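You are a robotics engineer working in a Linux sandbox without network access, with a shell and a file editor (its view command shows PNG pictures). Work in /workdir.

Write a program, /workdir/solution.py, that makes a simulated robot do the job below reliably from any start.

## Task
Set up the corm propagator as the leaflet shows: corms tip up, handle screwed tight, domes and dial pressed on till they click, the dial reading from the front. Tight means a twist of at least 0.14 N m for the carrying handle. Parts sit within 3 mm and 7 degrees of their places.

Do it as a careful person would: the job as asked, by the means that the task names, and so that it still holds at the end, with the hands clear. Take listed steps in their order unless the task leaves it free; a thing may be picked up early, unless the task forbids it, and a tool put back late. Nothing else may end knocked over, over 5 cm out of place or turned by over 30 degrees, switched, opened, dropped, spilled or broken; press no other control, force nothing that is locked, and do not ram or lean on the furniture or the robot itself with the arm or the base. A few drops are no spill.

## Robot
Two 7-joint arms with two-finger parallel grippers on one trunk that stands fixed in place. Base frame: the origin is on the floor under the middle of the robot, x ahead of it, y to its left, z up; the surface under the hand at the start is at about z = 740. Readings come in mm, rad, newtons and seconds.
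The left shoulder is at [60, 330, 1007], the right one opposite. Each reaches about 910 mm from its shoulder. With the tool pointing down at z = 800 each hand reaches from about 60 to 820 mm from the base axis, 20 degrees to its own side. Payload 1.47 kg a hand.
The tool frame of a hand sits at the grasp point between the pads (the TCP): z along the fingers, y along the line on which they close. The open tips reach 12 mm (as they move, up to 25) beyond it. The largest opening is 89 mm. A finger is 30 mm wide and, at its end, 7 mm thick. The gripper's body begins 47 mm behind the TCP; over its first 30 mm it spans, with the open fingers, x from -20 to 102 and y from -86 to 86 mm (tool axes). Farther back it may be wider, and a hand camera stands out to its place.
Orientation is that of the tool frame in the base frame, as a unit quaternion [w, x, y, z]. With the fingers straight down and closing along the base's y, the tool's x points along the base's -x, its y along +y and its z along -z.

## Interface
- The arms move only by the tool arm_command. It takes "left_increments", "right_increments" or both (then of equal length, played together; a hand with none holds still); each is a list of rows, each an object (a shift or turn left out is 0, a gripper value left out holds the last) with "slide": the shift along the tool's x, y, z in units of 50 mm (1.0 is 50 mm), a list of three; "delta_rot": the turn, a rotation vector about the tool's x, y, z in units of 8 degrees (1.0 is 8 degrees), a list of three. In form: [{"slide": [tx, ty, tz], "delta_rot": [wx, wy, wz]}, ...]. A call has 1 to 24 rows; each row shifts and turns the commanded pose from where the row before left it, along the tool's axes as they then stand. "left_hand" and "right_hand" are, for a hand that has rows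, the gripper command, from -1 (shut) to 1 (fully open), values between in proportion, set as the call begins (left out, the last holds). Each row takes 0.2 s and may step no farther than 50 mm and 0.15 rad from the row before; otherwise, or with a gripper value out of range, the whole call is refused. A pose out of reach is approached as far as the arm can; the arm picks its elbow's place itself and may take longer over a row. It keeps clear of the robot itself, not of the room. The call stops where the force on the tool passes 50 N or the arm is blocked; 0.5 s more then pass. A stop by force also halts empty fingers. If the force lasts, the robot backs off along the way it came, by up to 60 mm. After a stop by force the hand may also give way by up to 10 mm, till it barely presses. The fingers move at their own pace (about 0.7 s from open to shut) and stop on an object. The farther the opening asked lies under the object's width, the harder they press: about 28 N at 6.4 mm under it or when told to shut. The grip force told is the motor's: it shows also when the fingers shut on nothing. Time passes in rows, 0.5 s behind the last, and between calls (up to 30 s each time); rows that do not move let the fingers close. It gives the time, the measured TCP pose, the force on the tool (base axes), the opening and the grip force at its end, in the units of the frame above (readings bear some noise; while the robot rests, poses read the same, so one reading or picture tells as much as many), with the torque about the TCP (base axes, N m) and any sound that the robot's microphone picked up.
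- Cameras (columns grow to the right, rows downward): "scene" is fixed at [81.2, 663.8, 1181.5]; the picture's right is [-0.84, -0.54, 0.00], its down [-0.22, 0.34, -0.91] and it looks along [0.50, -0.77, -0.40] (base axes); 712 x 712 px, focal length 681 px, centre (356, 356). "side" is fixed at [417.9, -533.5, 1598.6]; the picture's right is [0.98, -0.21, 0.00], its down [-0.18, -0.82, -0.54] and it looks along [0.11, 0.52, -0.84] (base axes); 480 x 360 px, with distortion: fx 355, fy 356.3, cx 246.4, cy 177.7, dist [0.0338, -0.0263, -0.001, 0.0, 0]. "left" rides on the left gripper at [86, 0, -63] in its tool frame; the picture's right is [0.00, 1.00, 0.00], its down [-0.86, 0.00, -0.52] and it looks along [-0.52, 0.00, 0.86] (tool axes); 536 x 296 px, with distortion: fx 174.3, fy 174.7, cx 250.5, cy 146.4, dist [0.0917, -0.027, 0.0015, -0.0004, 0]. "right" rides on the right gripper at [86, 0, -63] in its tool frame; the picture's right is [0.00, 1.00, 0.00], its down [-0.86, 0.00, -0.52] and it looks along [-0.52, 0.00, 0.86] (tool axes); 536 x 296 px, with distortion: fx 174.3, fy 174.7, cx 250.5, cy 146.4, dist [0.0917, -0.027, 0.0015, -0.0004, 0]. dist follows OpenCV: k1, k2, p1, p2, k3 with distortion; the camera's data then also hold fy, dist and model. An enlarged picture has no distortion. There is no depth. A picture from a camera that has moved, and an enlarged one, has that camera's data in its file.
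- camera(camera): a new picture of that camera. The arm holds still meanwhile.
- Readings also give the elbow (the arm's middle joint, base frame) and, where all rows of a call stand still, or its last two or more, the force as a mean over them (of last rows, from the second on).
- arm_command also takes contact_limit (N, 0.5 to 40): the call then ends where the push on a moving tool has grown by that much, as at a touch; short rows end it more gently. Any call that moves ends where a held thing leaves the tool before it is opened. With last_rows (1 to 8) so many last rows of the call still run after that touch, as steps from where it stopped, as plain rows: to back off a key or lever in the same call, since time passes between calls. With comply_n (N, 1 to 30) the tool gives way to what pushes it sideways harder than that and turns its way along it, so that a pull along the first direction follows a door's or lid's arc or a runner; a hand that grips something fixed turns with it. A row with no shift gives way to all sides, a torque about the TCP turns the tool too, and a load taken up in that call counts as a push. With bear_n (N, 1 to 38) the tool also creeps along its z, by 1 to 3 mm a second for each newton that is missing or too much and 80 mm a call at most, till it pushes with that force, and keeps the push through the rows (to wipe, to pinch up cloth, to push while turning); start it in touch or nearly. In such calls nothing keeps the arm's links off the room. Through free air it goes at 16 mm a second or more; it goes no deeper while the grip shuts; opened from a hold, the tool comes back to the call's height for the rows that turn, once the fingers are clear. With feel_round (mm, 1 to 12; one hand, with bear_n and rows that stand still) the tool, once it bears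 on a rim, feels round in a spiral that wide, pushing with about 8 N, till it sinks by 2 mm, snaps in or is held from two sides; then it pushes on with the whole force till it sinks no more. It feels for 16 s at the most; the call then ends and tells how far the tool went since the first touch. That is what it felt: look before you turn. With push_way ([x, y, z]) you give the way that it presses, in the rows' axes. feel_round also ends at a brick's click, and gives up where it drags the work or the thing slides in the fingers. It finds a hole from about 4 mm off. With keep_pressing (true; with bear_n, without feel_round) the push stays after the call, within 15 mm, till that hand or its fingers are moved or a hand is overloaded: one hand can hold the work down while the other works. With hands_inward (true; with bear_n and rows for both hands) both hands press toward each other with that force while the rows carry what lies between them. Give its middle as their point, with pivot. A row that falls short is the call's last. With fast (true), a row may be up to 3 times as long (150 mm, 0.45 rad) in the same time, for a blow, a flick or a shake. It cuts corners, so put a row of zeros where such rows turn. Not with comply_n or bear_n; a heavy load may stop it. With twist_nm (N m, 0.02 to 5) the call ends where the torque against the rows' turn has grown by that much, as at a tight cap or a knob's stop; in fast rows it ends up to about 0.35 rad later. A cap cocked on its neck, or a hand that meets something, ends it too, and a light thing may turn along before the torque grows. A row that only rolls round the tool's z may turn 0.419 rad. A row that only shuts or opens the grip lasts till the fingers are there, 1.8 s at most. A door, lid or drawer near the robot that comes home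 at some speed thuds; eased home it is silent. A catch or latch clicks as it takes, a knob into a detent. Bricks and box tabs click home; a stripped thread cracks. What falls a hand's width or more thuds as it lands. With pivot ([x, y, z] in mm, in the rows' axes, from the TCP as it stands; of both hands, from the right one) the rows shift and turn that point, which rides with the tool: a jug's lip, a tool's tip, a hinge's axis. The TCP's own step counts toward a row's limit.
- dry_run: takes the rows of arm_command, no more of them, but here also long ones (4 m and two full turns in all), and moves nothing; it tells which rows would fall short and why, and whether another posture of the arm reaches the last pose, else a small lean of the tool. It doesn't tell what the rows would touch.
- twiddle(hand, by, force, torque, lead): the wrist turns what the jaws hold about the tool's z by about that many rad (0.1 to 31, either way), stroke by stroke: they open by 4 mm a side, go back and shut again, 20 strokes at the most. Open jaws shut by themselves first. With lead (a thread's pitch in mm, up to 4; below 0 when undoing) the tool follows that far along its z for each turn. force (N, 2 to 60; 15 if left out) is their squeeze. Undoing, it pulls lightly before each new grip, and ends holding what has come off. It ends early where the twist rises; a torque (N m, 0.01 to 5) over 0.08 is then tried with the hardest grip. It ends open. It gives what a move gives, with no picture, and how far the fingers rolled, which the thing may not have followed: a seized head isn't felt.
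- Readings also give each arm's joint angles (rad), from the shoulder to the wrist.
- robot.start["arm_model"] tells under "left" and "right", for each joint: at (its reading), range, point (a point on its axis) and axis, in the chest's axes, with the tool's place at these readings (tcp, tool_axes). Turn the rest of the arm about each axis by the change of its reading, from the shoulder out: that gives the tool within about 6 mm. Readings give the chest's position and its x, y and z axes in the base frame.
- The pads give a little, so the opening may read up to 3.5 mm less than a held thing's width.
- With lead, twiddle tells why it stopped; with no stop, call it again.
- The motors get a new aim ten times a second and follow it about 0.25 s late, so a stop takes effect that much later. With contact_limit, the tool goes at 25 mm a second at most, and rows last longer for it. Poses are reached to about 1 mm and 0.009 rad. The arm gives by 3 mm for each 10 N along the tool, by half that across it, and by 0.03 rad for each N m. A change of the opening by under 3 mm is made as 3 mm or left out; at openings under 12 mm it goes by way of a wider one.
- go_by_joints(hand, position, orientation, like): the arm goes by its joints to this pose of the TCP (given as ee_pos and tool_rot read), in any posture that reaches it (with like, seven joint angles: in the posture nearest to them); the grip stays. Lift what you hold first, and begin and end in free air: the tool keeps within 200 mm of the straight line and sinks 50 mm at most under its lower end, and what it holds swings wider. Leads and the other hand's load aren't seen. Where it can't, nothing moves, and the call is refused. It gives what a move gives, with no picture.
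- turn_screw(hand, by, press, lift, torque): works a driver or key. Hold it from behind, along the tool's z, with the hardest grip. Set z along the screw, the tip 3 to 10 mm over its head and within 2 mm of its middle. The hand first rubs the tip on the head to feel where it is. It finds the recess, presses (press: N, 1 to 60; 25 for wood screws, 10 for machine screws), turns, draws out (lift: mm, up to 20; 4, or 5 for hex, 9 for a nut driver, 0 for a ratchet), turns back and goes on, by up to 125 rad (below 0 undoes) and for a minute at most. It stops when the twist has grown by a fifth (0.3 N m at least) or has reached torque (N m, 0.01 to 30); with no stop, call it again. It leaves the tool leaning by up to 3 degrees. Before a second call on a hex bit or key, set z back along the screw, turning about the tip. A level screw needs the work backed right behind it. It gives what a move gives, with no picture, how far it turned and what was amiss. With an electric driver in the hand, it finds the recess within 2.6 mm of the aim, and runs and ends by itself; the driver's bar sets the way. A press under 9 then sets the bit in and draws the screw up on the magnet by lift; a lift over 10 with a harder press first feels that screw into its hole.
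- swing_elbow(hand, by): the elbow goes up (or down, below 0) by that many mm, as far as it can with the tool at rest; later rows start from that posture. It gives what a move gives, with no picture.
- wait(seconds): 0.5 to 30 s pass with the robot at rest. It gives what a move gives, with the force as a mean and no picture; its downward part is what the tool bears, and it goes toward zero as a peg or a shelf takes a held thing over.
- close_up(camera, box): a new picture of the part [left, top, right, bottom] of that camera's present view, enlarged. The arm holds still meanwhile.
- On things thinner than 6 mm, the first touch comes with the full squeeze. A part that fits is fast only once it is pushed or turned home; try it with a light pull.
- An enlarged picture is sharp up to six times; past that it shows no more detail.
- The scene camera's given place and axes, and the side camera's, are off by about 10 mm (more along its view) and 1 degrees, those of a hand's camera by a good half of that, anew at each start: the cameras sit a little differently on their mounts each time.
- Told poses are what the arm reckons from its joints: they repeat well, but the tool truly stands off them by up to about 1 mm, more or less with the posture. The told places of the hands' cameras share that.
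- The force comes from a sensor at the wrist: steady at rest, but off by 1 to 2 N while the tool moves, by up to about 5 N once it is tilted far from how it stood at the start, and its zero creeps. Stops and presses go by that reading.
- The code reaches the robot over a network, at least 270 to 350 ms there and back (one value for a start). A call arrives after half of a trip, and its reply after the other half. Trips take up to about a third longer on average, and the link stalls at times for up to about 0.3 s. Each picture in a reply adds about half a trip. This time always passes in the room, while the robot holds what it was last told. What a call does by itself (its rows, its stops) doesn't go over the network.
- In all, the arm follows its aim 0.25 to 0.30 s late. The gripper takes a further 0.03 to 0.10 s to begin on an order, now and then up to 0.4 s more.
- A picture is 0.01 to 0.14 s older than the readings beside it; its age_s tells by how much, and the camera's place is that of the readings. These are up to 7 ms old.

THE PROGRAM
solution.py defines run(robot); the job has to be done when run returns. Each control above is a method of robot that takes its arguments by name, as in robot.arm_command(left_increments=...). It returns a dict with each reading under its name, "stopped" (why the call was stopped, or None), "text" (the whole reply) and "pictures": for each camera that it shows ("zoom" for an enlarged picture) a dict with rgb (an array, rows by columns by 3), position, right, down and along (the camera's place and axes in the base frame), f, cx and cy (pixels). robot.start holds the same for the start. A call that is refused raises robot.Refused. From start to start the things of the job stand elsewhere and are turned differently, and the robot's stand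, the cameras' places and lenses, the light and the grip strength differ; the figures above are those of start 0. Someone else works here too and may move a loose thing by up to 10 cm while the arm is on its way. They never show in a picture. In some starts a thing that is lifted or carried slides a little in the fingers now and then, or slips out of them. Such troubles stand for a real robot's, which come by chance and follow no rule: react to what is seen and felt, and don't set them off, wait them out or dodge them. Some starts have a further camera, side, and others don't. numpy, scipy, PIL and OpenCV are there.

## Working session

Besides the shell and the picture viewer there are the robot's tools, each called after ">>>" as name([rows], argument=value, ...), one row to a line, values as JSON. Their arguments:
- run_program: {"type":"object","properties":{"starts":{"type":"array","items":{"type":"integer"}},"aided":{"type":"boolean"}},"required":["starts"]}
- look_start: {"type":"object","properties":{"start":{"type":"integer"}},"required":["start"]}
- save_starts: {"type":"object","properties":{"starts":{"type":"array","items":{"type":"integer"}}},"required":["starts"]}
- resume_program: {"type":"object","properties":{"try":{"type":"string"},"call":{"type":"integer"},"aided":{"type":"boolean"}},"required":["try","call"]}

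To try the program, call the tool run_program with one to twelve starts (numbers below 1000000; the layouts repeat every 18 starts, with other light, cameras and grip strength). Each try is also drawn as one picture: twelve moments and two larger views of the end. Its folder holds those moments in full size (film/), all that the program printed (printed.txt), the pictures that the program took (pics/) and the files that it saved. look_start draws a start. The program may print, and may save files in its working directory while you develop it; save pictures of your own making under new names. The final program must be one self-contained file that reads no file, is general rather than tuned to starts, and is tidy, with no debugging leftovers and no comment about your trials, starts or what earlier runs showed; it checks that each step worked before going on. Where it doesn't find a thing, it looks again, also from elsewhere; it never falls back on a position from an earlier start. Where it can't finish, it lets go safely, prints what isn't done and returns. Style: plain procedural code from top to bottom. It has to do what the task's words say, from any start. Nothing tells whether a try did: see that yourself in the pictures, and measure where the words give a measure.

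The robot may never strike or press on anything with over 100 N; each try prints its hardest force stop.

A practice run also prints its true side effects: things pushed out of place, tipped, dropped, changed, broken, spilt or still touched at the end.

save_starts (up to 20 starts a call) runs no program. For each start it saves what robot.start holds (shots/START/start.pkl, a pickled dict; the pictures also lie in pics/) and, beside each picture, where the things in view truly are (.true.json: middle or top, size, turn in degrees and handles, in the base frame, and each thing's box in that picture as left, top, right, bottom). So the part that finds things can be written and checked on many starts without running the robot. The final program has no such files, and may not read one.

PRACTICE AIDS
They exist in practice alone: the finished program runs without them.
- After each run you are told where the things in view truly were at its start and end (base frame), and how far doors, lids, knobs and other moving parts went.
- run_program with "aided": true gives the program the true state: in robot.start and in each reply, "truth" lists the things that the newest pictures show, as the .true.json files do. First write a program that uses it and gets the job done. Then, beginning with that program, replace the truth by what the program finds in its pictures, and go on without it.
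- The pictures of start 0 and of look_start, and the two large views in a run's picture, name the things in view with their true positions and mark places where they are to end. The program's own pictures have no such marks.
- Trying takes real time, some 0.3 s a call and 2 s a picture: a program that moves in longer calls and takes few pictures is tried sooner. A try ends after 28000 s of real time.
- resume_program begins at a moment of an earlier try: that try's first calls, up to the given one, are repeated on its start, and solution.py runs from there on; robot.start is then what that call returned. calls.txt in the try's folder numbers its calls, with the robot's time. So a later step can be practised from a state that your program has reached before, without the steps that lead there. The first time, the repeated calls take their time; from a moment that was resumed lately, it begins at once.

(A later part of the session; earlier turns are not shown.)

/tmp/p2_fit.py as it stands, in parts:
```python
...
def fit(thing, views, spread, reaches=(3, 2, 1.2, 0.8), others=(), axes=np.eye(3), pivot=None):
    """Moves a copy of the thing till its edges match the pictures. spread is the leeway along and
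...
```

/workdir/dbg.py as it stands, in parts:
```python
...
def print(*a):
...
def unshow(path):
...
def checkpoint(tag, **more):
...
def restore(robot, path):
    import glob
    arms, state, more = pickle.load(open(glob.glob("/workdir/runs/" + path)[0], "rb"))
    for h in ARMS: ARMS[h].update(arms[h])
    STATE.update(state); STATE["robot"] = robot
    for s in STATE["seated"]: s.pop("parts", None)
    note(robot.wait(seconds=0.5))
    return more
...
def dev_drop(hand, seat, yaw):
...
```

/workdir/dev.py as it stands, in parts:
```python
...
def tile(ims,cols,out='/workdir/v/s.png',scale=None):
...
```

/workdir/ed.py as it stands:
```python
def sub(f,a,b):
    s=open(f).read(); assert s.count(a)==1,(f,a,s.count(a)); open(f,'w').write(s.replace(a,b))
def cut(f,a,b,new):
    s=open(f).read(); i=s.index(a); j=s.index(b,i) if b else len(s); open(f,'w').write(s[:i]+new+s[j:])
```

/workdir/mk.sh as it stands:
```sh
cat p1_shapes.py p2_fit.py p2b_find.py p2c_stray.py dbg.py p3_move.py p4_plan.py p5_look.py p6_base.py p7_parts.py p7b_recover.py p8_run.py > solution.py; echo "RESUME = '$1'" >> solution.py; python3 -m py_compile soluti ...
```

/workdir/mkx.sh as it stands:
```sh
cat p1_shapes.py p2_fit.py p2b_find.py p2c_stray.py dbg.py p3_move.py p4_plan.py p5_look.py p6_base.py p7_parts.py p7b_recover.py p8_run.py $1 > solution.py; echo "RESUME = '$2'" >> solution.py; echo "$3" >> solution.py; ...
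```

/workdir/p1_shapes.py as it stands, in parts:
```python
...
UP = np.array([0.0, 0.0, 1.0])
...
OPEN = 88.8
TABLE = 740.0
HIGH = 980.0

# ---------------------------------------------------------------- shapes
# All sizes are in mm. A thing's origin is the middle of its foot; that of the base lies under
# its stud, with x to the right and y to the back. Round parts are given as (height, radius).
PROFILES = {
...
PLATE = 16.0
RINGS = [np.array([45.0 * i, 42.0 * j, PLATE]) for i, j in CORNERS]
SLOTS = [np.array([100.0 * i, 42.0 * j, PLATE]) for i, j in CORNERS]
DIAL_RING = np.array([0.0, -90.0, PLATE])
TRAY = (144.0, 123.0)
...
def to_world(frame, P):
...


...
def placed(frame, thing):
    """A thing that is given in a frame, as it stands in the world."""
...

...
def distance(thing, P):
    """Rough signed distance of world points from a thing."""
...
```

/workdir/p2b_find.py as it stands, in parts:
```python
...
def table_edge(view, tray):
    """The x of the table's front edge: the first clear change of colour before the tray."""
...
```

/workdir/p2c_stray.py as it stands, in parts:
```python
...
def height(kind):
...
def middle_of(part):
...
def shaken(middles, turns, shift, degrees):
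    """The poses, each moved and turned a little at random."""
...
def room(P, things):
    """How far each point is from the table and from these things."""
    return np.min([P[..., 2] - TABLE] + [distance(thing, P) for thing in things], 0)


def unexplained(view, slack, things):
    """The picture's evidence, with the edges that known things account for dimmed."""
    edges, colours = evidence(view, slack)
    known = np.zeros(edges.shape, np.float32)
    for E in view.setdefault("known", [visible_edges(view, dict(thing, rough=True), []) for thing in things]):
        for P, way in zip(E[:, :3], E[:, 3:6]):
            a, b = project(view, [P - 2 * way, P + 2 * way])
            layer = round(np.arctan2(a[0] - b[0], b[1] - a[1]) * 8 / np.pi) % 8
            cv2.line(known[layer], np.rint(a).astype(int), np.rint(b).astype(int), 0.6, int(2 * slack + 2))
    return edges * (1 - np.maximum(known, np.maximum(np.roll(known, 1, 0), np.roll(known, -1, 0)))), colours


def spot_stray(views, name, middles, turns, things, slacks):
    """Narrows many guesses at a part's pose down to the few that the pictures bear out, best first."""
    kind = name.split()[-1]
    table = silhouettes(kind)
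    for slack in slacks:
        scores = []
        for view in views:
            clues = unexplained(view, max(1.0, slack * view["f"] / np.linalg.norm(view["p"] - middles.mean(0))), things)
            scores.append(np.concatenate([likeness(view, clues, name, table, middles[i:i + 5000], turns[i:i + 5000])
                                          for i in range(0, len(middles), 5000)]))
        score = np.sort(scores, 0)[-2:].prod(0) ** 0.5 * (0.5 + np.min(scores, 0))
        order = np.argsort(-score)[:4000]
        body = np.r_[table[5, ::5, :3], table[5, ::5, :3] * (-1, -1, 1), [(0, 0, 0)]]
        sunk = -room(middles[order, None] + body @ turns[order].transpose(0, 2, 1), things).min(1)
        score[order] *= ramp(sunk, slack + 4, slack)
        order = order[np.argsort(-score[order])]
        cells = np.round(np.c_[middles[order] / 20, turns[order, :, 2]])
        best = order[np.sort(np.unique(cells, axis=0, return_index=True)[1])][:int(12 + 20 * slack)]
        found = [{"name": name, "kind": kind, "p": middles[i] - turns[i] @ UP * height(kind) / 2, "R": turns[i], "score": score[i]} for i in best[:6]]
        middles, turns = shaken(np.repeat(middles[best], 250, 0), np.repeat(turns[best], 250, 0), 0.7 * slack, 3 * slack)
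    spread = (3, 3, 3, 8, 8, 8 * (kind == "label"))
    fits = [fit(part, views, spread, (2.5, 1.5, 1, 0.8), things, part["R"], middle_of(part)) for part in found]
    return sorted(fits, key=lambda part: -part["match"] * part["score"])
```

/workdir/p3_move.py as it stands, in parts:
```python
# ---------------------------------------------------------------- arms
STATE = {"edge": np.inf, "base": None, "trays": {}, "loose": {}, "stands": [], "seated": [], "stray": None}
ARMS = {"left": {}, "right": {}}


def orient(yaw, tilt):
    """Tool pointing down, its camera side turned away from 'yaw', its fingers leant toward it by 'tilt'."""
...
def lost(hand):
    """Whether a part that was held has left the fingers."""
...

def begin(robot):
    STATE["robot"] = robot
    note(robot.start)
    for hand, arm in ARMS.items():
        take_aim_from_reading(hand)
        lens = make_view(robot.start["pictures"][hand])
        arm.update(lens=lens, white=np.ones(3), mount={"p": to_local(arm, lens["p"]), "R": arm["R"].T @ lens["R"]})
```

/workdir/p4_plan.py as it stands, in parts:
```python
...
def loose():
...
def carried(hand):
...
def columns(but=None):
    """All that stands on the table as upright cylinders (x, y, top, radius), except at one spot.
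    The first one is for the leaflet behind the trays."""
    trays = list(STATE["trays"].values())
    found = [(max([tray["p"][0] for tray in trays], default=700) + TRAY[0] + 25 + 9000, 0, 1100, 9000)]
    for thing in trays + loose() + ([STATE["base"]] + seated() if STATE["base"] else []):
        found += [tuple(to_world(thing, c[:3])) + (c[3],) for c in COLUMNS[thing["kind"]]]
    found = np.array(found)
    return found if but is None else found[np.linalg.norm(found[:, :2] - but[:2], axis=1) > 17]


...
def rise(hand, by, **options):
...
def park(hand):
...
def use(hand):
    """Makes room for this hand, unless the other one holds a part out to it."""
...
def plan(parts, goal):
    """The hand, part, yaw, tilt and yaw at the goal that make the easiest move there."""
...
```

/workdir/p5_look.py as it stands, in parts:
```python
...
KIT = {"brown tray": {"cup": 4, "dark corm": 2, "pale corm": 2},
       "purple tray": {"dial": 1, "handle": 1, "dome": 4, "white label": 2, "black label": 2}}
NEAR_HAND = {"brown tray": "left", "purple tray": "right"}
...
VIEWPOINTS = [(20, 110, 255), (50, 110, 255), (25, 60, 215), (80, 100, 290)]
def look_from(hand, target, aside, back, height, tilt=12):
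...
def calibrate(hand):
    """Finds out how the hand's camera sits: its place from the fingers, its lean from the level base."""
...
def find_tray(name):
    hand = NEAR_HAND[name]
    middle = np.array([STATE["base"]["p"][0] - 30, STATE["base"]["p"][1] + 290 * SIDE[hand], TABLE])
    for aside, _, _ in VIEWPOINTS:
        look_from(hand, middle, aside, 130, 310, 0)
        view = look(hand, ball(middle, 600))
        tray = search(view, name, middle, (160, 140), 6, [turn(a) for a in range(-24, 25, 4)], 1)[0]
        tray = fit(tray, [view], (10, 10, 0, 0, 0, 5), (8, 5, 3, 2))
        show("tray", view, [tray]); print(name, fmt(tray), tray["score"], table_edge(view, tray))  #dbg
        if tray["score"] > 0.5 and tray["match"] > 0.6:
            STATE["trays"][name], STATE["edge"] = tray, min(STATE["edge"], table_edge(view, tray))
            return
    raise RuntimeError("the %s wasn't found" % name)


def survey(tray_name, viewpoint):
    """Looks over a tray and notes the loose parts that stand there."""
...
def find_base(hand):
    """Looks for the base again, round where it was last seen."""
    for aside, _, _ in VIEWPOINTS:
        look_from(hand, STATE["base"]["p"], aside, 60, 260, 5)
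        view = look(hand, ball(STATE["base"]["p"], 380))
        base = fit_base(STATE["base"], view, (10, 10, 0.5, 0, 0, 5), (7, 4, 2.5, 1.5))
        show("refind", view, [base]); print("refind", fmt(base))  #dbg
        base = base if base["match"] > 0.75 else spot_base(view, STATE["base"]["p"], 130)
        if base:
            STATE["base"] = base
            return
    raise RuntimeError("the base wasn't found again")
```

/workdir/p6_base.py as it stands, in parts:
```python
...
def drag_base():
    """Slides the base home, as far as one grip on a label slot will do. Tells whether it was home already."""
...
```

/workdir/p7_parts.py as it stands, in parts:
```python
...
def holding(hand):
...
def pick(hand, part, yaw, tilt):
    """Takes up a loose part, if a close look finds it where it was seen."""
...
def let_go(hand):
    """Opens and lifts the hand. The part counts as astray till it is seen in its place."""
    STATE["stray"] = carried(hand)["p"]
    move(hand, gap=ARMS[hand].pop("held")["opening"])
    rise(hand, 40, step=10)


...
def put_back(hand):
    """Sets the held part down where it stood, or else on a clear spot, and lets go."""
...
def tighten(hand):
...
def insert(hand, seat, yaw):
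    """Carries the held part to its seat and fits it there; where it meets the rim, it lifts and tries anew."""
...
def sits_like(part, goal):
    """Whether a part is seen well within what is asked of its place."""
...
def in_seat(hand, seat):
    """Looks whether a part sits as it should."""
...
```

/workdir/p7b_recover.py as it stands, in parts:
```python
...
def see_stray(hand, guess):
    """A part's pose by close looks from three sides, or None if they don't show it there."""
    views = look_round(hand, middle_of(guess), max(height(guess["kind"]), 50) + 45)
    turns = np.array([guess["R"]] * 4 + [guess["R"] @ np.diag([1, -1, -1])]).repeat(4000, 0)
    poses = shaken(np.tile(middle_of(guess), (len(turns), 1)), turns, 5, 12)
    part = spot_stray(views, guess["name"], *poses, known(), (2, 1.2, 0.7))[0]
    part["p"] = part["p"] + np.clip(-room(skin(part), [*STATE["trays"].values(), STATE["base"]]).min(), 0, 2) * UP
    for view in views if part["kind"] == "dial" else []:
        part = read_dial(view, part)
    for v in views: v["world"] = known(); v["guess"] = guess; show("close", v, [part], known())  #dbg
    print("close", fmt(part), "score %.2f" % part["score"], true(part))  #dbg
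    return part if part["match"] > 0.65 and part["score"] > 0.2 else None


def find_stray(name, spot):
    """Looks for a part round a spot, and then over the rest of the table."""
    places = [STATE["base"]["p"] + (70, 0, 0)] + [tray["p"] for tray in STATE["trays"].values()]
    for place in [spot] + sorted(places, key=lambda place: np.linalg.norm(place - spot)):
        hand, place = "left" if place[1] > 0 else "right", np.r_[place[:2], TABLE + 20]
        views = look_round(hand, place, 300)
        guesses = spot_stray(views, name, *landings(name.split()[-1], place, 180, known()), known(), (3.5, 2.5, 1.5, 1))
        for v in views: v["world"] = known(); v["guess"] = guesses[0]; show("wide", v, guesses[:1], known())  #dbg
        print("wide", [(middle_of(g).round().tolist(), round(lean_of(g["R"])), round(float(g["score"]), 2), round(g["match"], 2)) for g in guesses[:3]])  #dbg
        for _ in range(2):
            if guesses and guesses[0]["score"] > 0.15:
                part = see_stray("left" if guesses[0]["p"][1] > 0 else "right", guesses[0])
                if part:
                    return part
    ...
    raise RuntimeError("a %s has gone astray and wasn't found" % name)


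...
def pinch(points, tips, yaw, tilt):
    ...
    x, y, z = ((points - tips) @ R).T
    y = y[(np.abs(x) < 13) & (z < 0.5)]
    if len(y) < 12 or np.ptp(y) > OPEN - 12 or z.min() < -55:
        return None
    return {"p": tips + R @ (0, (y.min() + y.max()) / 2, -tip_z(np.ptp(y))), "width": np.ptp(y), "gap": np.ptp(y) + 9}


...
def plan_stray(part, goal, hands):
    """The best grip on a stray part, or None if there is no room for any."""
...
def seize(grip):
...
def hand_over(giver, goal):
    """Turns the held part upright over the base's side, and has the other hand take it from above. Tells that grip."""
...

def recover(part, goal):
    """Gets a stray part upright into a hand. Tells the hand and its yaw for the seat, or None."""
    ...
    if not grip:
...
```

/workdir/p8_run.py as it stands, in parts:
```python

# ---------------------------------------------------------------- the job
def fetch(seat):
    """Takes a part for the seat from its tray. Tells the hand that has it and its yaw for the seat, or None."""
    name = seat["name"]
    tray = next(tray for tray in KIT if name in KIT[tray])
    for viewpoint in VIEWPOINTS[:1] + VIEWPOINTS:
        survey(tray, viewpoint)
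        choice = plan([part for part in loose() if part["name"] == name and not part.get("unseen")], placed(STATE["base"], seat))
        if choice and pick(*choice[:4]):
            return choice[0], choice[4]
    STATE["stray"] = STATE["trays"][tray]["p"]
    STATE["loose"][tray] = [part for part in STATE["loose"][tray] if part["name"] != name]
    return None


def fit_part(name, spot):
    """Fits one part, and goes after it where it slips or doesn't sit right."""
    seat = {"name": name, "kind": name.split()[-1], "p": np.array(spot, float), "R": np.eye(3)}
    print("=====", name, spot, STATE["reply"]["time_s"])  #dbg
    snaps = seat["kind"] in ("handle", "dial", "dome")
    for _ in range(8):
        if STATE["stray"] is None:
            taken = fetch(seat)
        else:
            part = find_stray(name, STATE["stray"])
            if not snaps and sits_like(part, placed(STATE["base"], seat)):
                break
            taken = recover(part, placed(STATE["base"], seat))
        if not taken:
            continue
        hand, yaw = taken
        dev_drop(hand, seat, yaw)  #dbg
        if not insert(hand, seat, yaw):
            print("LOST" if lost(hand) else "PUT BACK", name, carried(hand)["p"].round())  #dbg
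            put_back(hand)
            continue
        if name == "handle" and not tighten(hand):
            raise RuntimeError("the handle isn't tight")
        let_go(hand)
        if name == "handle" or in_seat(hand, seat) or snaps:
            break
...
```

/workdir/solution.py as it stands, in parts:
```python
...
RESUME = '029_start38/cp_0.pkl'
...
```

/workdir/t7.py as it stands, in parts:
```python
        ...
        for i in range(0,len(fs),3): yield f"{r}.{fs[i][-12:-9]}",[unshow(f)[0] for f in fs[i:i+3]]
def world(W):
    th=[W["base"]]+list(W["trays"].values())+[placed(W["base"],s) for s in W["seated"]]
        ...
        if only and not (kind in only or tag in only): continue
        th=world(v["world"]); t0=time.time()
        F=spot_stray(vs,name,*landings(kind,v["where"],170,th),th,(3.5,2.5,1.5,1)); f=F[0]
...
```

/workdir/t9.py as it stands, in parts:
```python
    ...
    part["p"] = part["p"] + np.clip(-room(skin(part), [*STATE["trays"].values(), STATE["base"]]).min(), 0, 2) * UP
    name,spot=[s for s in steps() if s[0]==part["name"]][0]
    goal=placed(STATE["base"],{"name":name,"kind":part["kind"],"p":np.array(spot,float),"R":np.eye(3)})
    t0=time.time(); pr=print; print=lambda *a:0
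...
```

```bash
cd /workdir && : > x0.py && sh mkx.sh x0.py 029_start26/cp_6.pkl "SEED=1; DROPS=[6,7,8,10,11,14,15]"
cat > pl.sh <<'E'
# recovery-only log
grep -E "=====|FORCED|LOST|PUT BACK|wide \[|close |stray plan|bumped|held out|taken over|put down|regrip|RETRY|DONE|SWING REF|SLID|Error|not done" runs/$1/log.txt | sed -e 's/ e \[[^]]*\]//' -e 's/ T \[[^]]*\]//' -e 's/j3,7.*//' -e 's/np.float64//g' -e "s/'//g" -e 's/spin: [-0-9.]*, //' -e 's/spare: [0-9]*, //' | cut -c1-${2:-200}
E
```

```text
(no output)
```

>>> resume_program(try="029_start26", call=240, aided=true)

```text
start 26: the program crashed; ended at 1667 s after 530 calls; force stops 0; side effects: none; picture: runs/034_start26/film.png
truly, at the start (base frame, mm): propagator base middle [575.0, 95.0, 756.0], turned -87.0 degrees; green cup middle [577.0, 415.0, 762.0], turned -90.0 degrees; dark corm middle [485.0, 448.0, 761.0], turned -90.0 degrees; black corm label middle [460.0, -135.0, 769.0], turned -90.0 degrees; green cup middle [579.0, 269.0, 762.0], turned 146.0 degrees; pale corm middle [485.0, 396.0, 761.0], turned -90.0 degrees; white corm label middle [503.0, -135.0, 769.0], turned -90.0 degrees; green cup middle [660.0, 415.0, 762.0], turned -90.0 degrees; dark corm middle [485.0, 292.0, 761.0], turned -90.0 degrees; black corm label middle [460.0, -200.0, 769.0], turned -90.0 degrees; green cup middle [669.0, 313.0, 762.0], turned 178.0 degrees; pale corm middle [485.0, 344.0, 761.0], turned -90.0 degrees; white corm label middle [503.0, -200.0, 769.0], turned -90.0 degrees; clear dome middle [577.0, -165.0, 770.0], turned -90.0 degrees; clear dome middle [577.0, -255.0, 770.0], turned -90.0 degrees; clear dome middle [660.0, -165.0, 770.0], turned -90.0 degrees
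truly, at the end (base frame, mm): propagator base middle [538.0, 46.0, 756.0], turned -92.0 degrees; green cup middle [592.0, -2.0, 774.0], turned -2.0 degrees; dark corm middle [513.0, 93.0, 798.0], turned -62.0 degrees; black corm label middle [460.0, -135.0, 769.0], turned -90.0 degrees; green cup middle [509.0, 2.0, 774.0], turned 173.0 degrees; pale corm middle [508.0, 2.0, 798.0], turned -150.0 degrees; white corm label middle [503.0, -135.0, 769.0], turned -90.0 degrees; green cup middle [513.0, 92.0, 774.0], turned -42.0 degrees; dark corm middle [597.0, 88.0, 798.0], turned 108.0 degrees; black corm label middle [460.0, -200.0, 769.0], turned -90.0 degrees; green cup middle [598.0, 87.0, 774.0], turned 16.0 degrees; pale corm middle [587.0, -6.0, 796.0], turned -170.0 degrees; white corm label middle [503.0, -200.0, 769.0], turned -90.0 degrees; clear dome middle [576.0, -166.0, 770.0], turned -91.0 degrees; clear dome middle [577.0, -255.0, 770.0], turned -90.0 degrees; clear dome middle [598.0, 87.0, 812.0], turned -66.0 degrees
Traceback (most recent call last):
  File "solution.py", line 1778, in run
    fit_part(name, spot)
    ~~~~~~~~^^^^^^^^^^^^
  File "solution.py", line 1723, in fit_part
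    taken = recover(part, placed(STATE["base"], seat))
  File "solution.py", line 1682, in recover
    grip = plan_stray(part, goal, ARMS)
  File "solution.py", line 1642, in plan_stray
    space = room_for(grip, things)
  File "solution.py", line 1617, in room_for
    return room(P[P[:, 2] < max(thing["p"][2] for thing in things) + 125], things).min()
                            ~~~^^^^^^^^^^^^^^^^^^^^^^^^^^^^^^^^^^^
ValueError: max() iterable argument is empty
```

```bash
cd /workdir && sh pl.sh 034_start26
```

```text
===== pale corm [45. 42. 41.] 574.9
FORCED DROP
LOST pale corm [599.  19. 828.]
wide [([672.0, 24.0, 748.0], 93, 0.2, 0.83), ([672.0, 25.0, 746.0], 87, 0.18, 0.79), ([671.0, 24.0, 749.0], 125, 0.15, 0.78)]
close corm [686.72, 15.94, 747.63] yaw -123.44 lean 90.42 match 0.85/177 score 0.58 TRUE-EST [0.4, -0.3, -0.5] yaw 65.0 tilt 96
stray plan {p: [689.1, 14.4, 765.6], width: 16.0, gap: 25.0, way: side, yaw: 146.4, tilt: -5.4, slant: 85.0, skew: 0.0, hand: left, merit: 11.1, room: 3.3}
   held out 701.9 [538.6, 147.5, 944.3] yaw 270.0 F [-1.7, 1.3, -1.8] gap 15.5 28.0 
close corm [537.78, 128.45, 949.58] yaw -26.02 lean 3.66 match 0.90/145 score 0.73 TRUE-EST [1.4, 0.6, -0.5] yaw 115.0 tilt 4
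stray plan {way: top, p: [537.4, 125.1, 989.2], yaw: -97.0, tilt: -13.7, slant: -10, width: 15.7, gap: 28, skew: 0.0, goal_yaw: -12.1, hand: right, merit: 20.9, room: 4.3}
   taken over 737.4 [537.5, 125.1, 989.7] yaw -97.0 F [-0.3, -0.3, -0.2] gap 15.2 27.8 
DONE pale corm corm [592.97, -1.63, 780.31] yaw -92.58 lean 0.13 match 1.00/37 off [-0.8 -0.1 -0.2] twist 0.0 True TRUE-EST [0.0, -0.3, 0.7] yaw -160.0 tilt 0
===== dark corm [-45.  42.  41.] 777.4
FORCED DROP
LOST dark corm [598. 100. 802.]
wide [([591.0, 121.0, 773.0], 1, 0.36, 0.91), ([591.0, 121.0, 774.0], 1, 0.33, 0.92), ([592.0, 122.0, 772.0], 1, 0.21, 0.92)]
close corm [592.13, 121.97, 755.66] yaw -19.16 lean 0.76 match 0.99/147 score 0.50 TRUE-EST [0.1, 0.1, 0.3] yaw 15.0 tilt 0
stray plan {p: [591.1, 131.9, 800.1], width: 15.2, gap: 24.2, way: any, yaw: 94.6, tilt: 0, skew: 0.1, hand: left, merit: 3.9, room: 6.0}
wide [([592.0, 121.0, 772.0], 1, 0.39, 0.92), ([591.0, 121.0, 773.0], 1, 0.38, 0.91), ([591.0, 121.0, 772.0], 2, 0.22, 0.87)]
close corm [591.52, 121.48, 755.28] yaw -30.32 lean 0.17 match 1.00/136 score 0.46 TRUE-EST [0.5, -0.5, 0.7] yaw 20.0 tilt 0
stray plan {way: top, p: [591.6, 120.7, 795.0], yaw: 460.6, tilt: 9.9, slant: 10, width: 15.7, gap: 28, skew: 0.0, goal_yaw: 187.4, hand: left, merit: 11.7, room: -0.4}
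DONE dark corm corm [595.26, 87.62, 779.55] yaw -92.66 lean 0.40 match 1.00/38 off [-0.6 -0.   0.3] twist 0.0 True TRUE-EST [0.9, -0.6, 1.5] yaw 108.0 tilt 0
===== pale corm [ 45. -42.  41.] 1001.6
FORCED DROP
LOST pale corm [494. 238. 802.]
wide [([461.0, 277.0, 752.0], 80, 0.35, 0.84), ([460.0, 277.0, 755.0], 102, 0.35, 0.8), ([461.0, 277.0, 751.0], 84, 0.31, 0.89)]
close corm [469.78, 263.41, 751.23] yaw -144.95 lean 83.83 match 0.91/185 score 0.48 TRUE-EST [0.3, -0.7, -1.1] yaw 36.0 tilt 88
stray plan {p: [463.6, 279.6, 772.9], width: 33.7, gap: 42.7, way: any, yaw: 402.4, tilt: 20, skew: 0.2, hand: left, merit: 0.9, room: 5.2}
put down [564. 412. 782.] 45 0.0 24.64284798007951
   put down 1116.3 [563.6, 412.6, 770.4] yaw 45.2 F [0.3, 0.8, -0.1] gap 34.1 27.8 
wide [([550.0, 401.0, 750.0], 92, 0.49, 0.87), ([550.0, 401.0, 750.0], 92, 0.46, 0.86), ([550.0, 400.0, 750.0], 95, 0.43, 0.87)]
close corm [559.16, 387.02, 752.48] yaw -143.32 lean 91.60 match 0.92/175 score 0.50 TRUE-EST [0.7, 0.1, -1.0] yaw 31.0 tilt 96
stray plan {p: [561.5, 383.8, 770.6], width: 15.9, gap: 24.9, way: side, yaw: 125.4, tilt: -1.6, slant: 90.0, skew: 0.0, hand: left, merit: 12.1, room: 5.3}
   held out 1193.7 [537.1, 144.7, 945.2] yaw 270.0 F [-2.0, 1.6, -1.7] gap 15.5 27.8 
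close corm [536.46, 126.5, 950.62] yaw -49.85 lean 4.10 match 0.99/146 score 0.79 TRUE-EST [0.2, 0.6, 0.4] yaw -147.0 tilt 4
stray plan {way: top, p: [536.8, 123.0, 990.2], yaw: 268.5, tilt: -13.9, slant: -10, width: 15.7, gap: 28, skew: 0.0, goal_yaw: -92.7, hand: right, merit: 19.2, room: 2.7}
   taken over 1229.4 [536.7, 122.7, 990.5] yaw -91.5 F [0.4, -1.0, -0.2] gap 15.2 28.1 
DONE pale corm corm [508.18, 1.33, 780.23] yaw -92.74 lean 0.28 match 1.00/41 off [-1.2  0.   0.1] twist 0.0 True TRUE-EST [-0.2, 0.8, 0.8] yaw -150.0 tilt 0
===== dark corm [-45. -42.  41.] 1273.5
DONE dark corm corm [513.21, 92.51, 780.59] yaw -92.15 lean 0.51 match 1.00/38 off [-0.   0.3 -0. ] twist 0.0 True TRUE-EST [-0.2, 0.3, 0.4] yaw -62.0 tilt 0
===== dome [-45.  42.  46.] 1325.8
FORCED DROP
LOST dome [603.  71. 882.]
wide [([723.0, 120.0, 765.0], 0, 0.88, 0.84), ([718.0, 119.0, 768.0], 3, 0.62, 0.67), ([729.0, 121.0, 766.0], 14, 0.51, 0.67)]
close dome [721.73, 119.98, 740.01] yaw 125.35 lean 0.04 match 0.84/662 score 0.83 TRUE-EST [0.3, 0.0, -0.0] yaw -64.0 tilt 0
stray plan {way: top, p: [721.3, 120.0, 808.2], yaw: 364.3, tilt: 5.0, slant: 5, width: 14.1, gap: 27.1, skew: 0.0, goal_yaw: 7.9, hand: left, merit: 21.8, room: 42.1}
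DONE dome dome [597.98, 87.62, 785.69] yaw -92.47 lean 0.16 match 0.81/224 off [ 0.8 -0.3  0.7] twist 0.0 True TRUE-EST [-0.0, -0.6, 0.3] yaw -66.0 tilt 0
===== dome [45. 42. 46.] 1481.3
FORCED DROP
LOST dome [603. -38. 830.]
wide [([781.0, 12.0, 767.0], 132, 0.52, 0.6), ([781.0, 13.0, 770.0], 129, 0.51, 0.57), ([783.0, 10.0, 765.0], 132, 0.48, 0.61)]
close dome [802.7, 10.68, 790.3] yaw -94.00 lean 125.31 match 0.60/619 score 0.38 TRUE-EST [-183.7, 73.2, 36.7] yaw -66.0 tilt 0
close dome [747.85, -95.74, 767.93] yaw -53.00 lean 51.68 match 0.52/600 score 0.29 TRUE-EST [-192.2, -70.8, -14.1] yaw -91.0 tilt 0
wide [([780.0, 14.0, 768.0], 138, 0.59, 0.65), ([782.0, 13.0, 774.0], 125, 0.52, 0.6), ([797.0, 12.0, 772.0], 75, 0.5, 0.61)]
close dome [807.91, 12.92, 805.93] yaw -62.05 lean 138.31 match 0.66/577 score 0.36 TRUE-EST [-192.6, 73.8, 25.5] yaw -66.0 tilt 0
```

```bash
cd /workdir && cat > sv.py <<'E'
# sv.py RUNDIR TAG first count cols scale : tile of debug pictures
import sys,glob,cv2,numpy as np
from dev import tile
r,tag,a,n,c=sys.argv[1],sys.argv[2],int(sys.argv[3]),int(sys.argv[4]),int(sys.argv[5])
fs=sorted(glob.glob(f'runs/{r}*/d*_{tag}.jpg')); fs=fs[a:][:n]; print([f[-14:] for f in fs])
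tile([cv2.imread(f) for f in fs],c,'v/s.png',float(sys.argv[6]) if len(sys.argv)>6 else .6)
E
python3 sv.py 034 wide -6 3 3 .65
```

```text
['/d070_wide.jpg', '/d071_wide.jpg', '/d072_wide.jpg']
```

View /workdir/v/s.png

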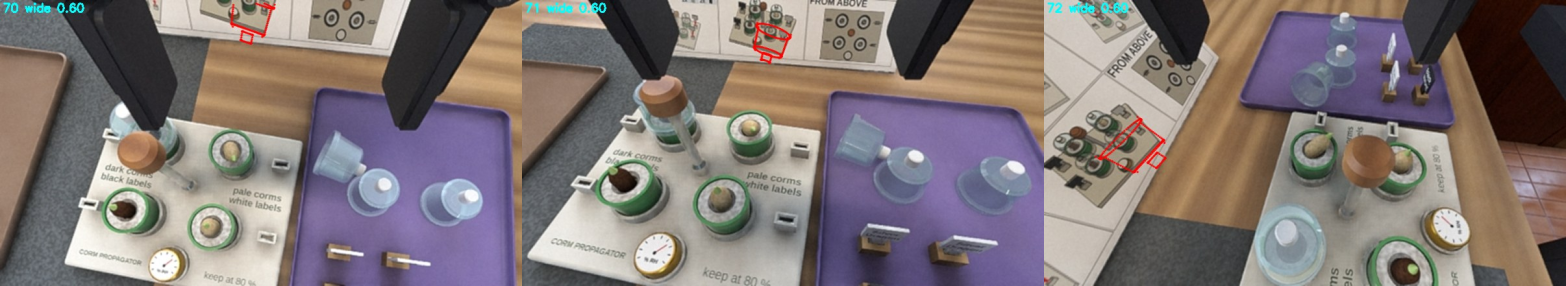

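```bash
cd /workdir && grep -A7 "way': 'any', 'yaw': 94.6" runs/034_start26/log.txt | cut -c1-170 | grep -v travel | tail -3; python3 - <<'E'
from ed import *
sub('p2c_stray.py','''    """How far each point is from the table and from these things."""
    return np.min([P[..., 2] - TABLE] + [distance(thing, P) for thing in things], 0)
''','''    """How far each point is from the table, from the leaflet and from these things."""
    return np.min([P[..., 2] - TABLE, STATE["leaflet"] - P[..., 0]] + [distance(thing, P) for thing in things], 0)
''')
sub('p2c_stray.py','''    known = np.zeros(edges.shape, np.float32)
''','''    edges = np.maximum(edges - cv2.GaussianBlur(edges.mean(0), (0, 0), 6 + 2 * slack), 0) * 1.2
    known = np.zeros(edges.shape, np.float32)
''')
sub('p2c_stray.py','with the edges that known things account for dimmed.','with busy patterns and the edges that known things account for dimmed.')
cut('p2c_stray.py','''        found = [{"name": name''',None,'''        scored = zip(middles[best], turns[best], score[best])
        middles, turns = shaken(np.repeat(middles[best], 250, 0), np.repeat(turns[best], 250, 0), 0.7 * slack, 3 * slack)
    found, spread = [], (3, 3, 3, 8, 8, 8 * (kind == "label"))
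    for middle, R, score in scored:
        if len(found) < 6 and sum(np.linalg.norm(middle_of(other) - middle) < 20 for other in found) < 3:
            part = {"name": name, "kind": kind, "p": middle - R @ UP * height(kind) / 2, "R": R, "score": score}
            found.append(fit(part, views, spread, (2.5, 1.5, 1, 0.8), things, R, middle))
    return sorted(found, key=lambda part: -part["match"] ** 2 * part["score"])
''')
sub('p3_move.py','STATE = {"edge": np.inf, "base": None, "trays": {}, "loose": {}, "stands": [], "seated": [], "stray": None}\nARMS = {"left": {}, "right": {}}\n\n\n','')
sub('p1_shapes.py','''HIGH = 980.0
''','''HIGH = 980.0
# What is known of the table and of the arms.
STATE = {"edge": np.inf, "leaflet": 870, "base": None, "trays": {}, "loose": {}, "stands": [], "seated": []}
ARMS = {"left": {}, "right": {}}
''')
sub('p4_plan.py','''    trays = list(STATE["trays"].values())
    found = [(max([tray["p"][0] for tray in trays], default=700) + TRAY[0] + 25 + 9000, 0, 1100, 9000)]
    for thing in trays + loose()''','''    found = [(STATE["leaflet"] + 9000, 0, 1100, 9000)]
    for thing in list(STATE["trays"].values()) + loose()''')
sub('p5_look.py','''table_edge(view, tray))
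            return
''','''table_edge(view, tray))
            STATE["leaflet"] = max(tray["p"][0] for tray in STATE["trays"].values()) + TRAY[0] + 25
            return
''')
sub('dbg.py','''    for s in STATE["seated"]: s.pop("parts", None)''','''    STATE["leaflet"] = max(tray["p"][0] for tray in STATE["trays"].values()) + TRAY[0] + 25''')
sub('p7b_recover.py','''    return room(P[P[:, 2] < max(thing["p"][2] for thing in things) + 125], things).min()''','''    return room(P, things).min()''')
sub('p7b_recover.py','part["match"] > 0.65 and part["score"] > 0.2','part["match"] > 0.7 and part["score"] > 0.15')
sub('p7b_recover.py','guesses[0]["score"] > 0.15','guesses[0]["score"] > 0.12')
sub('t7.py','''th=world(v["world"]); t0''','''STATE["leaflet"]=max(t["p"][0] for t in v["world"]["trays"].values())+169; th=world(v["world"]); t0''')
sub('t7.py','def world(W):','''    for f in WIDE:
        r,n=f; vs=[unshow(glob.glob(f'/workdir/runs/{r:03d}_*/d{n+i:03d}_wide.pkl')[0])[0] for i in range(3)]
        for v in vs:
            v.pop("known",None); v.update(name=v["guess"]["name"],truth=[],where=np.mean([to_world(u,(0,0,250)) for u in vs],0),world={"trays":{i:t for i,t in enumerate(v["world"]) if t["kind"]=="tray"},"all":v["world"]})
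        yield f"{r}.{n:03d}",vs
WIDE=[(34,70)]
def world(W):
    if "all" in W: return W["all"]''')
# flow
sub('p7_parts.py','''    """Opens and lifts the hand. The part counts as astray till it is seen in its place."""
    STATE["stray"] = carried(hand)["p"]
''','')
cut('p7b_recover.py','def recover(',None,'''def recover(part, seat):
    """Gets a stray part upright into a hand. Tells the hand and its yaw for the seat, or None."""
    seat["astray"], goal = part["p"], placed(STATE["base"], seat)
    grip = plan_stray(part, goal, ARMS)
    if not grip or not seize(grip):
        return None
    hand = grip["hand"]
    rise(hand, 30, step=8)
    if grip["way"] != "top":
        grip = grip["way"] == "side" and holding(hand) and hand_over(hand, goal)
    if not grip:
        put_back(hand)
        seat["astray"] = ARMS[hand]["p"]
    return grip and (grip["hand"], grip["goal_yaw"])
''')
open('p8_run.py','w').write('''

# ---------------------------------------------------------------- the job
def set_base():
    for _ in range(6):
        if drag_base():
            return
    raise RuntimeError("the base couldn't be set straight")


def seats():
    """The leaflet's parts and their seats in order: the back row first, and first the side far from the tray."""
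    from_left, from_right = (3, 2, 1, 0), (2, 3, 0, 1)
    steps = ([("handle", PLATE * UP), ("dial", DIAL_RING)] + [("cup", RINGS[i]) for i in from_left]
             + [("dark corm" if RINGS[i][0] < 0 else "pale corm", RINGS[i] + 25 * UP) for i in from_left]
             + [("dome", RINGS[i] + 30 * UP) for i in from_right]
             + [("black label" if SLOTS[i][0] < 0 else "white label", SLOTS[i]) for i in from_right])
    return [{"name": name, "kind": name.split()[-1], "p": p, "R": np.eye(3)} for name, p in steps]


def is_seated(kind, spot):
    return any(part["kind"] == kind and np.allclose(part["p"][:2], spot[:2]) for part in STATE["seated"])


def fetch(seat):
    """Takes a part for the seat from its tray. Tells the hand that has it and its yaw for the seat, or None."""
    name = seat["name"]
    tray = next(tray for tray in KIT if name in KIT[tray])
    for viewpoint in VIEWPOINTS[:1] + VIEWPOINTS:
        survey(tray, viewpoint)
        parts = [part for part in loose() if part["name"] == name and not part.get("unseen")]
        choice = plan(parts, placed(STATE["base"], seat))
        if choice and pick(*choice[:4]):
            return choice[0], choice[4]
    seat["astray"] = STATE["trays"][tray]["p"]
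    STATE["loose"][tray] = [part for part in STATE["loose"][tray] if part["name"] != name]
    return None


def check_corms(hand):
    """Looks at the corms that stand open in their cups, and takes any that has been knocked off the list."""
    for seat in STATE["seated"]:
        if seat["kind"] == "corm" and not is_seated("dome", seat["p"]):
            look_from(hand, to_world(STATE["base"], seat["p"]), 20, 0, 130, 0)
            if not in_seat(hand, seat):
                seat["astray"] = to_world(STATE["base"], seat["p"])
    STATE["seated"] = [seat for seat in STATE["seated"] if "astray" not in seat]


def fit_part(seat):
    """Makes one try at filling a seat, and tells whether it worked. A part that gets away is noted as astray."""
    print("=====", seat["name"], seat["p"], STATE["reply"]["time_s"])  #dbg
    if "astray" in seat:
        part = find_stray(seat["name"], seat["astray"])
        if seat["kind"] in ("cup", "corm", "label") and sits_like(part, placed(STATE["base"], seat)):
            return True
        taken = recover(part, seat)
    else:
        taken = fetch(seat)
    if not taken:
        return False
    hand, yaw = taken
    dev_drop(hand, seat, yaw)  #dbg
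    if not insert(hand, seat, yaw):
        print("LOST" if lost(hand) else "PUT BACK", seat["name"], carried(hand)["p"].round())  #dbg
        put_back(hand)
        seat["astray"] = ARMS[hand]["p"]
        check_corms(hand)
        return False
    if seat["kind"] == "handle" and not tighten(hand):
        raise RuntimeError("the handle isn't tight")
    let_go(hand)
    seat["astray"] = ARMS[hand]["p"]
    return seat["kind"] == "handle" or in_seat(hand, seat) or seat["kind"] in ("dial", "dome")


def build(todo):
    if not RESUME:  #dbg
        for hand in ARMS:
            park(hand)
        for name, hand in NEAR_HAND.items():
            use(hand)
            calibrate(hand)
            find_tray(name)
        for name in ("purple tray", "brown tray"):
            survey(name, VIEWPOINTS[0])
        set_base()
    for _ in range(len(todo) + 20 + 3 * len(globals().get("DROPS", []))):
        seat = next((seat for seat in todo if not is_seated(seat["kind"], seat["p"])), None)
        if not seat:
            return
        if "astray" not in seat: checkpoint(str(len(STATE["seated"])))  #dbg
        if fit_part(seat):
            del seat["astray"]
            STATE["seated"].append(seat)
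            if seat["kind"] == "handle":
                find_base("right")
                set_base()
    raise RuntimeError("too many tries went wrong")


def run(robot):
    begin(robot)
    if RESUME: restore(robot, RESUME)  #dbg
    todo = seats()
    try:
        build(todo)
    except (RuntimeError, robot.Refused) as trouble:
        print("Stopped:", trouble)
        print("Not done:", ", ".join(seat["name"] for seat in todo if not is_seated(seat["kind"], seat["p"])))
    for hand in ARMS:
        if "held" in ARMS[hand]:
            put_back(hand)
    for hand in ARMS:
        park(hand)
''')
sub('p5_look.py','''    """Looks for the base again, round where it was last seen."""
''','''    """Looks for the base again, round where it was last seen."""
    use(hand)
''')
sub('t9.py','''name,spot=[s for s in steps() if s[0]==part["name"]][0]
    goal=placed(STATE["base"],{"name":name,"kind":part["kind"],"p":np.array(spot,float),"R":np.eye(3)})''','''name=part["name"]; goal=placed(STATE["base"],[s for s in seats() if s["name"]==name][0])''')
E
sh t7.sh dome label 31.003 31.008 31.013 33.033 33.003 32.003 | cut -c1-90
```

```text
   shut 897.0 [591.2, 131.8, 802.9] e [0.1, -0.1, 2.8] yaw 94.6 F [-0.5, 0.3, 2.4] T [-0.08, 0.05, 0.0] gap 11.2 28.5 j3,7 -0.082 -1.176  []
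   swing [ 0.6 -0.3  0.1] 905.7 [587.1, 123.9, 980.1] e [0.0, 0.0, 0.0] yaw -1.4 F [0.4, 0.0, -1.1] T [-0.03, 0.12, 0.01] gap 23.2 0.1 j3,7 0.866 -2.564  []
   swing [-0.2  0.6 -0.2] 912.7 [502.0, 124.7, 979.8] e [0.0, 0.0, 0.0] yaw -1.4 F [-0.3, 0.2, -0.4] T [-0.04, -0.03, 0.01] gap 88.7 0.0 j3,7 0.105 -2.7  []
31.043 black label [713.  50. 740.] L88 s0.58 m0.87 | ([0, -1, 1], 90) | 0.29 0.73
31.053 black label [540. 233. 752.] L81 s0.21 m0.60 | ([173, -184, -11], 90) | 0.20 0.59
33.048 black label [600. 111. 801.] L170 s0.20 m0.70 | ([-38, -243, -45], 88) | 0.19 0.66
32.050 black label [576. 154. 755.] L71 s0.25 m0.61 | ([-32, -118, 13], 72) | 0.26 0.56
31.008 dark corm [606. 126. 766.] L97 s0.23 m0.75 | ([2, 0, -2], 90) | 0.10 0.82
33.003 dial [509. -44. 764.] L3 s0.45 m0.67 | None | 0.23 0.44
34.070 dome [ 606. -126.  768.] L106 s0.36 m0.59 | None | 0.24 0.53
33.043 dome [558. 112. 790.] L166 s0.42 m0.66 | ([9, -156, -2], 84) | 0.32 0.56
32.045 dome [619. -23. 788.] L16 s0.63 m0.83 | ([0, 0, 0], 16) | 0.27 0.57
32.040 dome [619. -24. 788.] L16 s0.59 m0.87 | ([0, 1, 0], 16) | 0.38 0.59
31.023 dome [665.  -3. 763.] L98 s0.53 m0.81 | ([0, 1, 0], 99) | 0.33 0.58
31.033 dome [665.  -2. 764.] L91 s0.38 m0.78 | ([0, 0, -1], 99) | 0.34 0.51
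31.028 dome [665.  -3. 763.] L99 s0.54 m0.81 | ([0, 1, 0], 99) | 0.34 0.80
31.038 dome [665.  -3. 763.] L100 s0.33 m0.83 | ([0, 1, 0], 99) | 0.41 0.74
32.003 handle [554. -58. 814.] L0 s0.50 m0.92 | None | 0.33 0.60
31.003 pale corm [728.  68. 745.] L87 s0.28 m0.84 | ([-1, -1, 3], 88) | 0.09 0.65
31.013 pale corm [475. 116. 763.] L85 s0.31 m0.88 | ([0, 0, 1], 88) | 0.10 0.60
33.033 pale corm [512.  45. 773.] L121 s0.24 m0.83 | ([2, 1, -9], 88)
32.055 white label [ 546. -215.  766.] L26 s0.68 m0.99 | ([0, 0, 1], 26) | 0.36 0.70
31.048 white label [ 551. -135.  746.] L90 s1.14 m0.94 | ([0, 0, -1], 90) | 0.32 0.80
31.058 white label [ 551. -135.  745.] L89 s1.10 m0.90 | ([0, 0, 0], 90) | 0.79 0.89
33.053 white label [ 577. -111.  757.] L90 s0.28 m0.73 | ([-15, -21, -1], 88) | 0.27 0.68
```

```bash
cd /workdir && python3 - <<'E'
from ed import *
cut('p7b_recover.py','''    y = y[(np.abs(x) < 13)''','''    return {"p": tips''','''    y, well_inside = (y[(np.abs(x) < 13) & (z < depth)] for depth in (0.5, -2.5))
    if len(well_inside) < 12 or np.ptp(y) > min(np.ptp(well_inside) + 1, OPEN - 12) or z.min() < -55:
        return None
''')
E
sh mkx.sh x0.py 029_start38/cp_6.pkl "SEED=4; DROPS=[10,11,12,14,15,16,17]"
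```

```text
(no output)
```

>>> resume_program(try="029_start38", call=236, aided=true)

```text
start 38: the program crashed; ended at 556 s after 0 calls; force stops 0; side effects: none; picture: runs/035_start38/film.png
truly, at the start (base frame, mm): propagator base middle [602.0, 18.0, 756.0], turned -92.0 degrees; green cup middle [561.0, 369.0, 762.0], turned -93.0 degrees; dark corm middle [471.0, 407.0, 761.0], turned -93.0 degrees; black corm label middle [460.0, -185.0, 769.0], turned -90.0 degrees; green cup middle [574.0, 245.0, 762.0], turned 79.0 degrees; pale corm middle [468.0, 355.0, 761.0], turned -93.0 degrees; white corm label middle [503.0, -185.0, 769.0], turned -90.0 degrees; green cup middle [644.0, 365.0, 762.0], turned -93.0 degrees; dark corm middle [463.0, 251.0, 761.0], turned -93.0 degrees; black corm label middle [460.0, -250.0, 769.0], turned -90.0 degrees; green cup middle [648.0, 224.0, 762.0], turned 101.0 degrees; pale corm middle [466.0, 303.0, 761.0], turned -93.0 degrees; white corm label middle [503.0, -250.0, 769.0], turned -90.0 degrees; clear dome middle [577.0, -215.0, 770.0], turned -90.0 degrees; clear dome middle [577.0, -305.0, 770.0], turned -90.0 degrees; clear dome middle [660.0, -215.0, 770.0], turned -90.0 degrees
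truly, at the end (base frame, mm): propagator base middle [539.0, 1.0, 756.0], turned -90.0 degrees; green cup middle [597.0, -44.0, 774.0], turned -3.0 degrees; dark corm middle [471.0, 407.0, 761.0], turned -93.0 degrees; black corm label middle [460.0, -185.0, 769.0], turned -90.0 degrees; green cup middle [512.0, -45.0, 774.0], turned 110.0 degrees; pale corm middle [468.0, 355.0, 761.0], turned -93.0 degrees; white corm label middle [503.0, -185.0, 769.0], turned -90.0 degrees; green cup middle [596.0, 46.0, 774.0], turned 107.0 degrees; dark corm middle [463.0, 251.0, 761.0], turned -93.0 degrees; black corm label middle [460.0, -250.0, 769.0], turned -90.0 degrees; green cup middle [511.0, 45.0, 774.0], turned 171.0 degrees; pale corm middle [466.0, 303.0, 761.0], turned -93.0 degrees; white corm label middle [503.0, -250.0, 769.0], turned -90.0 degrees; clear dome middle [577.0, -215.0, 770.0], turned -90.0 degrees; clear dome middle [577.0, -305.0, 770.0], turned -90.0 degrees; clear dome middle [660.0, -215.0, 770.0], turned -90.0 degrees
Traceback (most recent call last):
  File "solution.py", line 1797, in run
    begin(robot)
    ~~~~~^^^^^^^
  File "solution.py", line 828, in begin
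    lens = make_view(robot.start["pictures"][hand])
                     ~~~~~~~~~~~~~~~~~~~~~~~^^^^^^
KeyError: 'left'
```

```bash
cd /workdir && cat > pl.sh <<'E'
grep -E "FORCED|LOST|PUT BACK|^wide \[|^close |stray plan|bumped|taken over|^put down|regrip|RETRY|DONE.*False|SWING REF|SLID|Stopped|Not done" runs/$1/log.txt | sed -e 's/ e \[[^]]*\]//' -e 's/ T \[[^]]*\]//' -e 's/j3,7.*//' -e 's/np.float64//g' -e "s/'//g" -e 's/spin: [-0-9.]*, //' -e 's/spare: [0-9]*, //' -e 's/^\(wide \[([^)]*)\).*/\1/' -e 's/yaw [-0-9.]* //g' -e 's/{p: [^]]*\], //' -e 's/ p: [^]]*\],//' -e 's/gap: [0-9.]*, //' -e 's/skew: [0-9.]*, //' -e 's/goal_yaw: [-0-9.]*, //' -e 's/\.0,/,/g' | grep -v FORCED | cut -c1-${2:-150}
E
sh pl.sh 035_start38
```

```text
grep: runs/035_start38/log.txt: No such file or directory
```

```bash
cd /workdir && python3 - <<'E'
from ed import *
sub('p8_run.py','''    begin(robot)
    if RESUME: restore(robot, RESUME)  #dbg
''','''    begin(robot)
''')
sub('p3_move.py','''def begin(robot):
''','''def begin(robot):
    if RESUME: return restore(robot, RESUME)  #dbg
''')
cut('p8_run.py','def build(todo):','''    for _ in range(len(todo)''','''def look_things_over():
    if RESUME: return  #dbg
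    for hand in ARMS:
        park(hand)
    for name, hand in NEAR_HAND.items():
        use(hand)
        calibrate(hand)
        find_tray(name)
    for name in ("purple tray", "brown tray"):
        survey(name, VIEWPOINTS[0])
    set_base()


def build(todo):
''')
sub('p8_run.py','''        build(todo)
    except''','''        look_things_over()
        build(todo)
    except''')
sub('p8_run.py','''    for _ in range(len(todo) + 20 + 3 * len(globals().get("DROPS", []))):''','''    for _ in range(len(todo) + 20):''')
E
sh mkx.sh x0.py 029_start38/cp_6.pkl "SEED=4; DROPS=[10,11,12,14,15,16,17]"
```

```text
(no output)
```

>>> resume_program(try="029_start38", call=236, aided=true)

```text
start 38: the program ran to its end; ended at 6834 s after 3567 calls; force stops 0; side effects: none; picture: runs/036_start38/film.png
truly, at the start (base frame, mm): propagator base middle [602.0, 18.0, 756.0], turned -92.0 degrees; green cup middle [561.0, 369.0, 762.0], turned -93.0 degrees; dark corm middle [471.0, 407.0, 761.0], turned -93.0 degrees; black corm label middle [460.0, -185.0, 769.0], turned -90.0 degrees; green cup middle [574.0, 245.0, 762.0], turned 79.0 degrees; pale corm middle [468.0, 355.0, 761.0], turned -93.0 degrees; white corm label middle [503.0, -185.0, 769.0], turned -90.0 degrees; green cup middle [644.0, 365.0, 762.0], turned -93.0 degrees; dark corm middle [463.0, 251.0, 761.0], turned -93.0 degrees; black corm label middle [460.0, -250.0, 769.0], turned -90.0 degrees; green cup middle [648.0, 224.0, 762.0], turned 101.0 degrees; pale corm middle [466.0, 303.0, 761.0], turned -93.0 degrees; white corm label middle [503.0, -250.0, 769.0], turned -90.0 degrees; clear dome middle [577.0, -215.0, 770.0], turned -90.0 degrees; clear dome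 middle [577.0, -305.0, 770.0], turned -90.0 degrees; clear dome middle [660.0, -215.0, 770.0], turned -90.0 degrees
truly, at the end (base frame, mm): propagator base middle [527.0, 21.0, 756.0], turned -87.0 degrees; green cup middle [587.0, -20.0, 774.0], turned 3.0 degrees; dark corm middle [582.0, 68.0, 798.0], turned 58.0 degrees; black corm label middle [460.0, -185.0, 769.0], turned -90.0 degrees; green cup middle [502.0, -25.0, 774.0], turned 112.0 degrees; pale corm middle [472.0, -336.0, 761.0], turned 122.0 degrees; white corm label middle [503.0, -185.0, 769.0], turned -90.0 degrees; green cup middle [582.0, 68.0, 774.0], turned 109.0 degrees; dark corm middle [498.0, 64.0, 798.0], turned -31.0 degrees; black corm label middle [460.0, -250.0, 769.0], turned -90.0 degrees; green cup middle [498.0, 64.0, 774.0], turned 174.0 degrees; pale corm middle [592.0, -16.0, 795.0], turned 33.0 degrees; white corm label middle [503.0, -250.0, 769.0], turned -90.0 degrees; clear dome middle [577.0, -215.0, 770.0], turned -90.0 degrees; clear dome middle [577.0, -305.0, 770.0], turned -90.0 degrees; clear dome middle [717.0, -124.0, 763.0], turned -45.0 degrees
```

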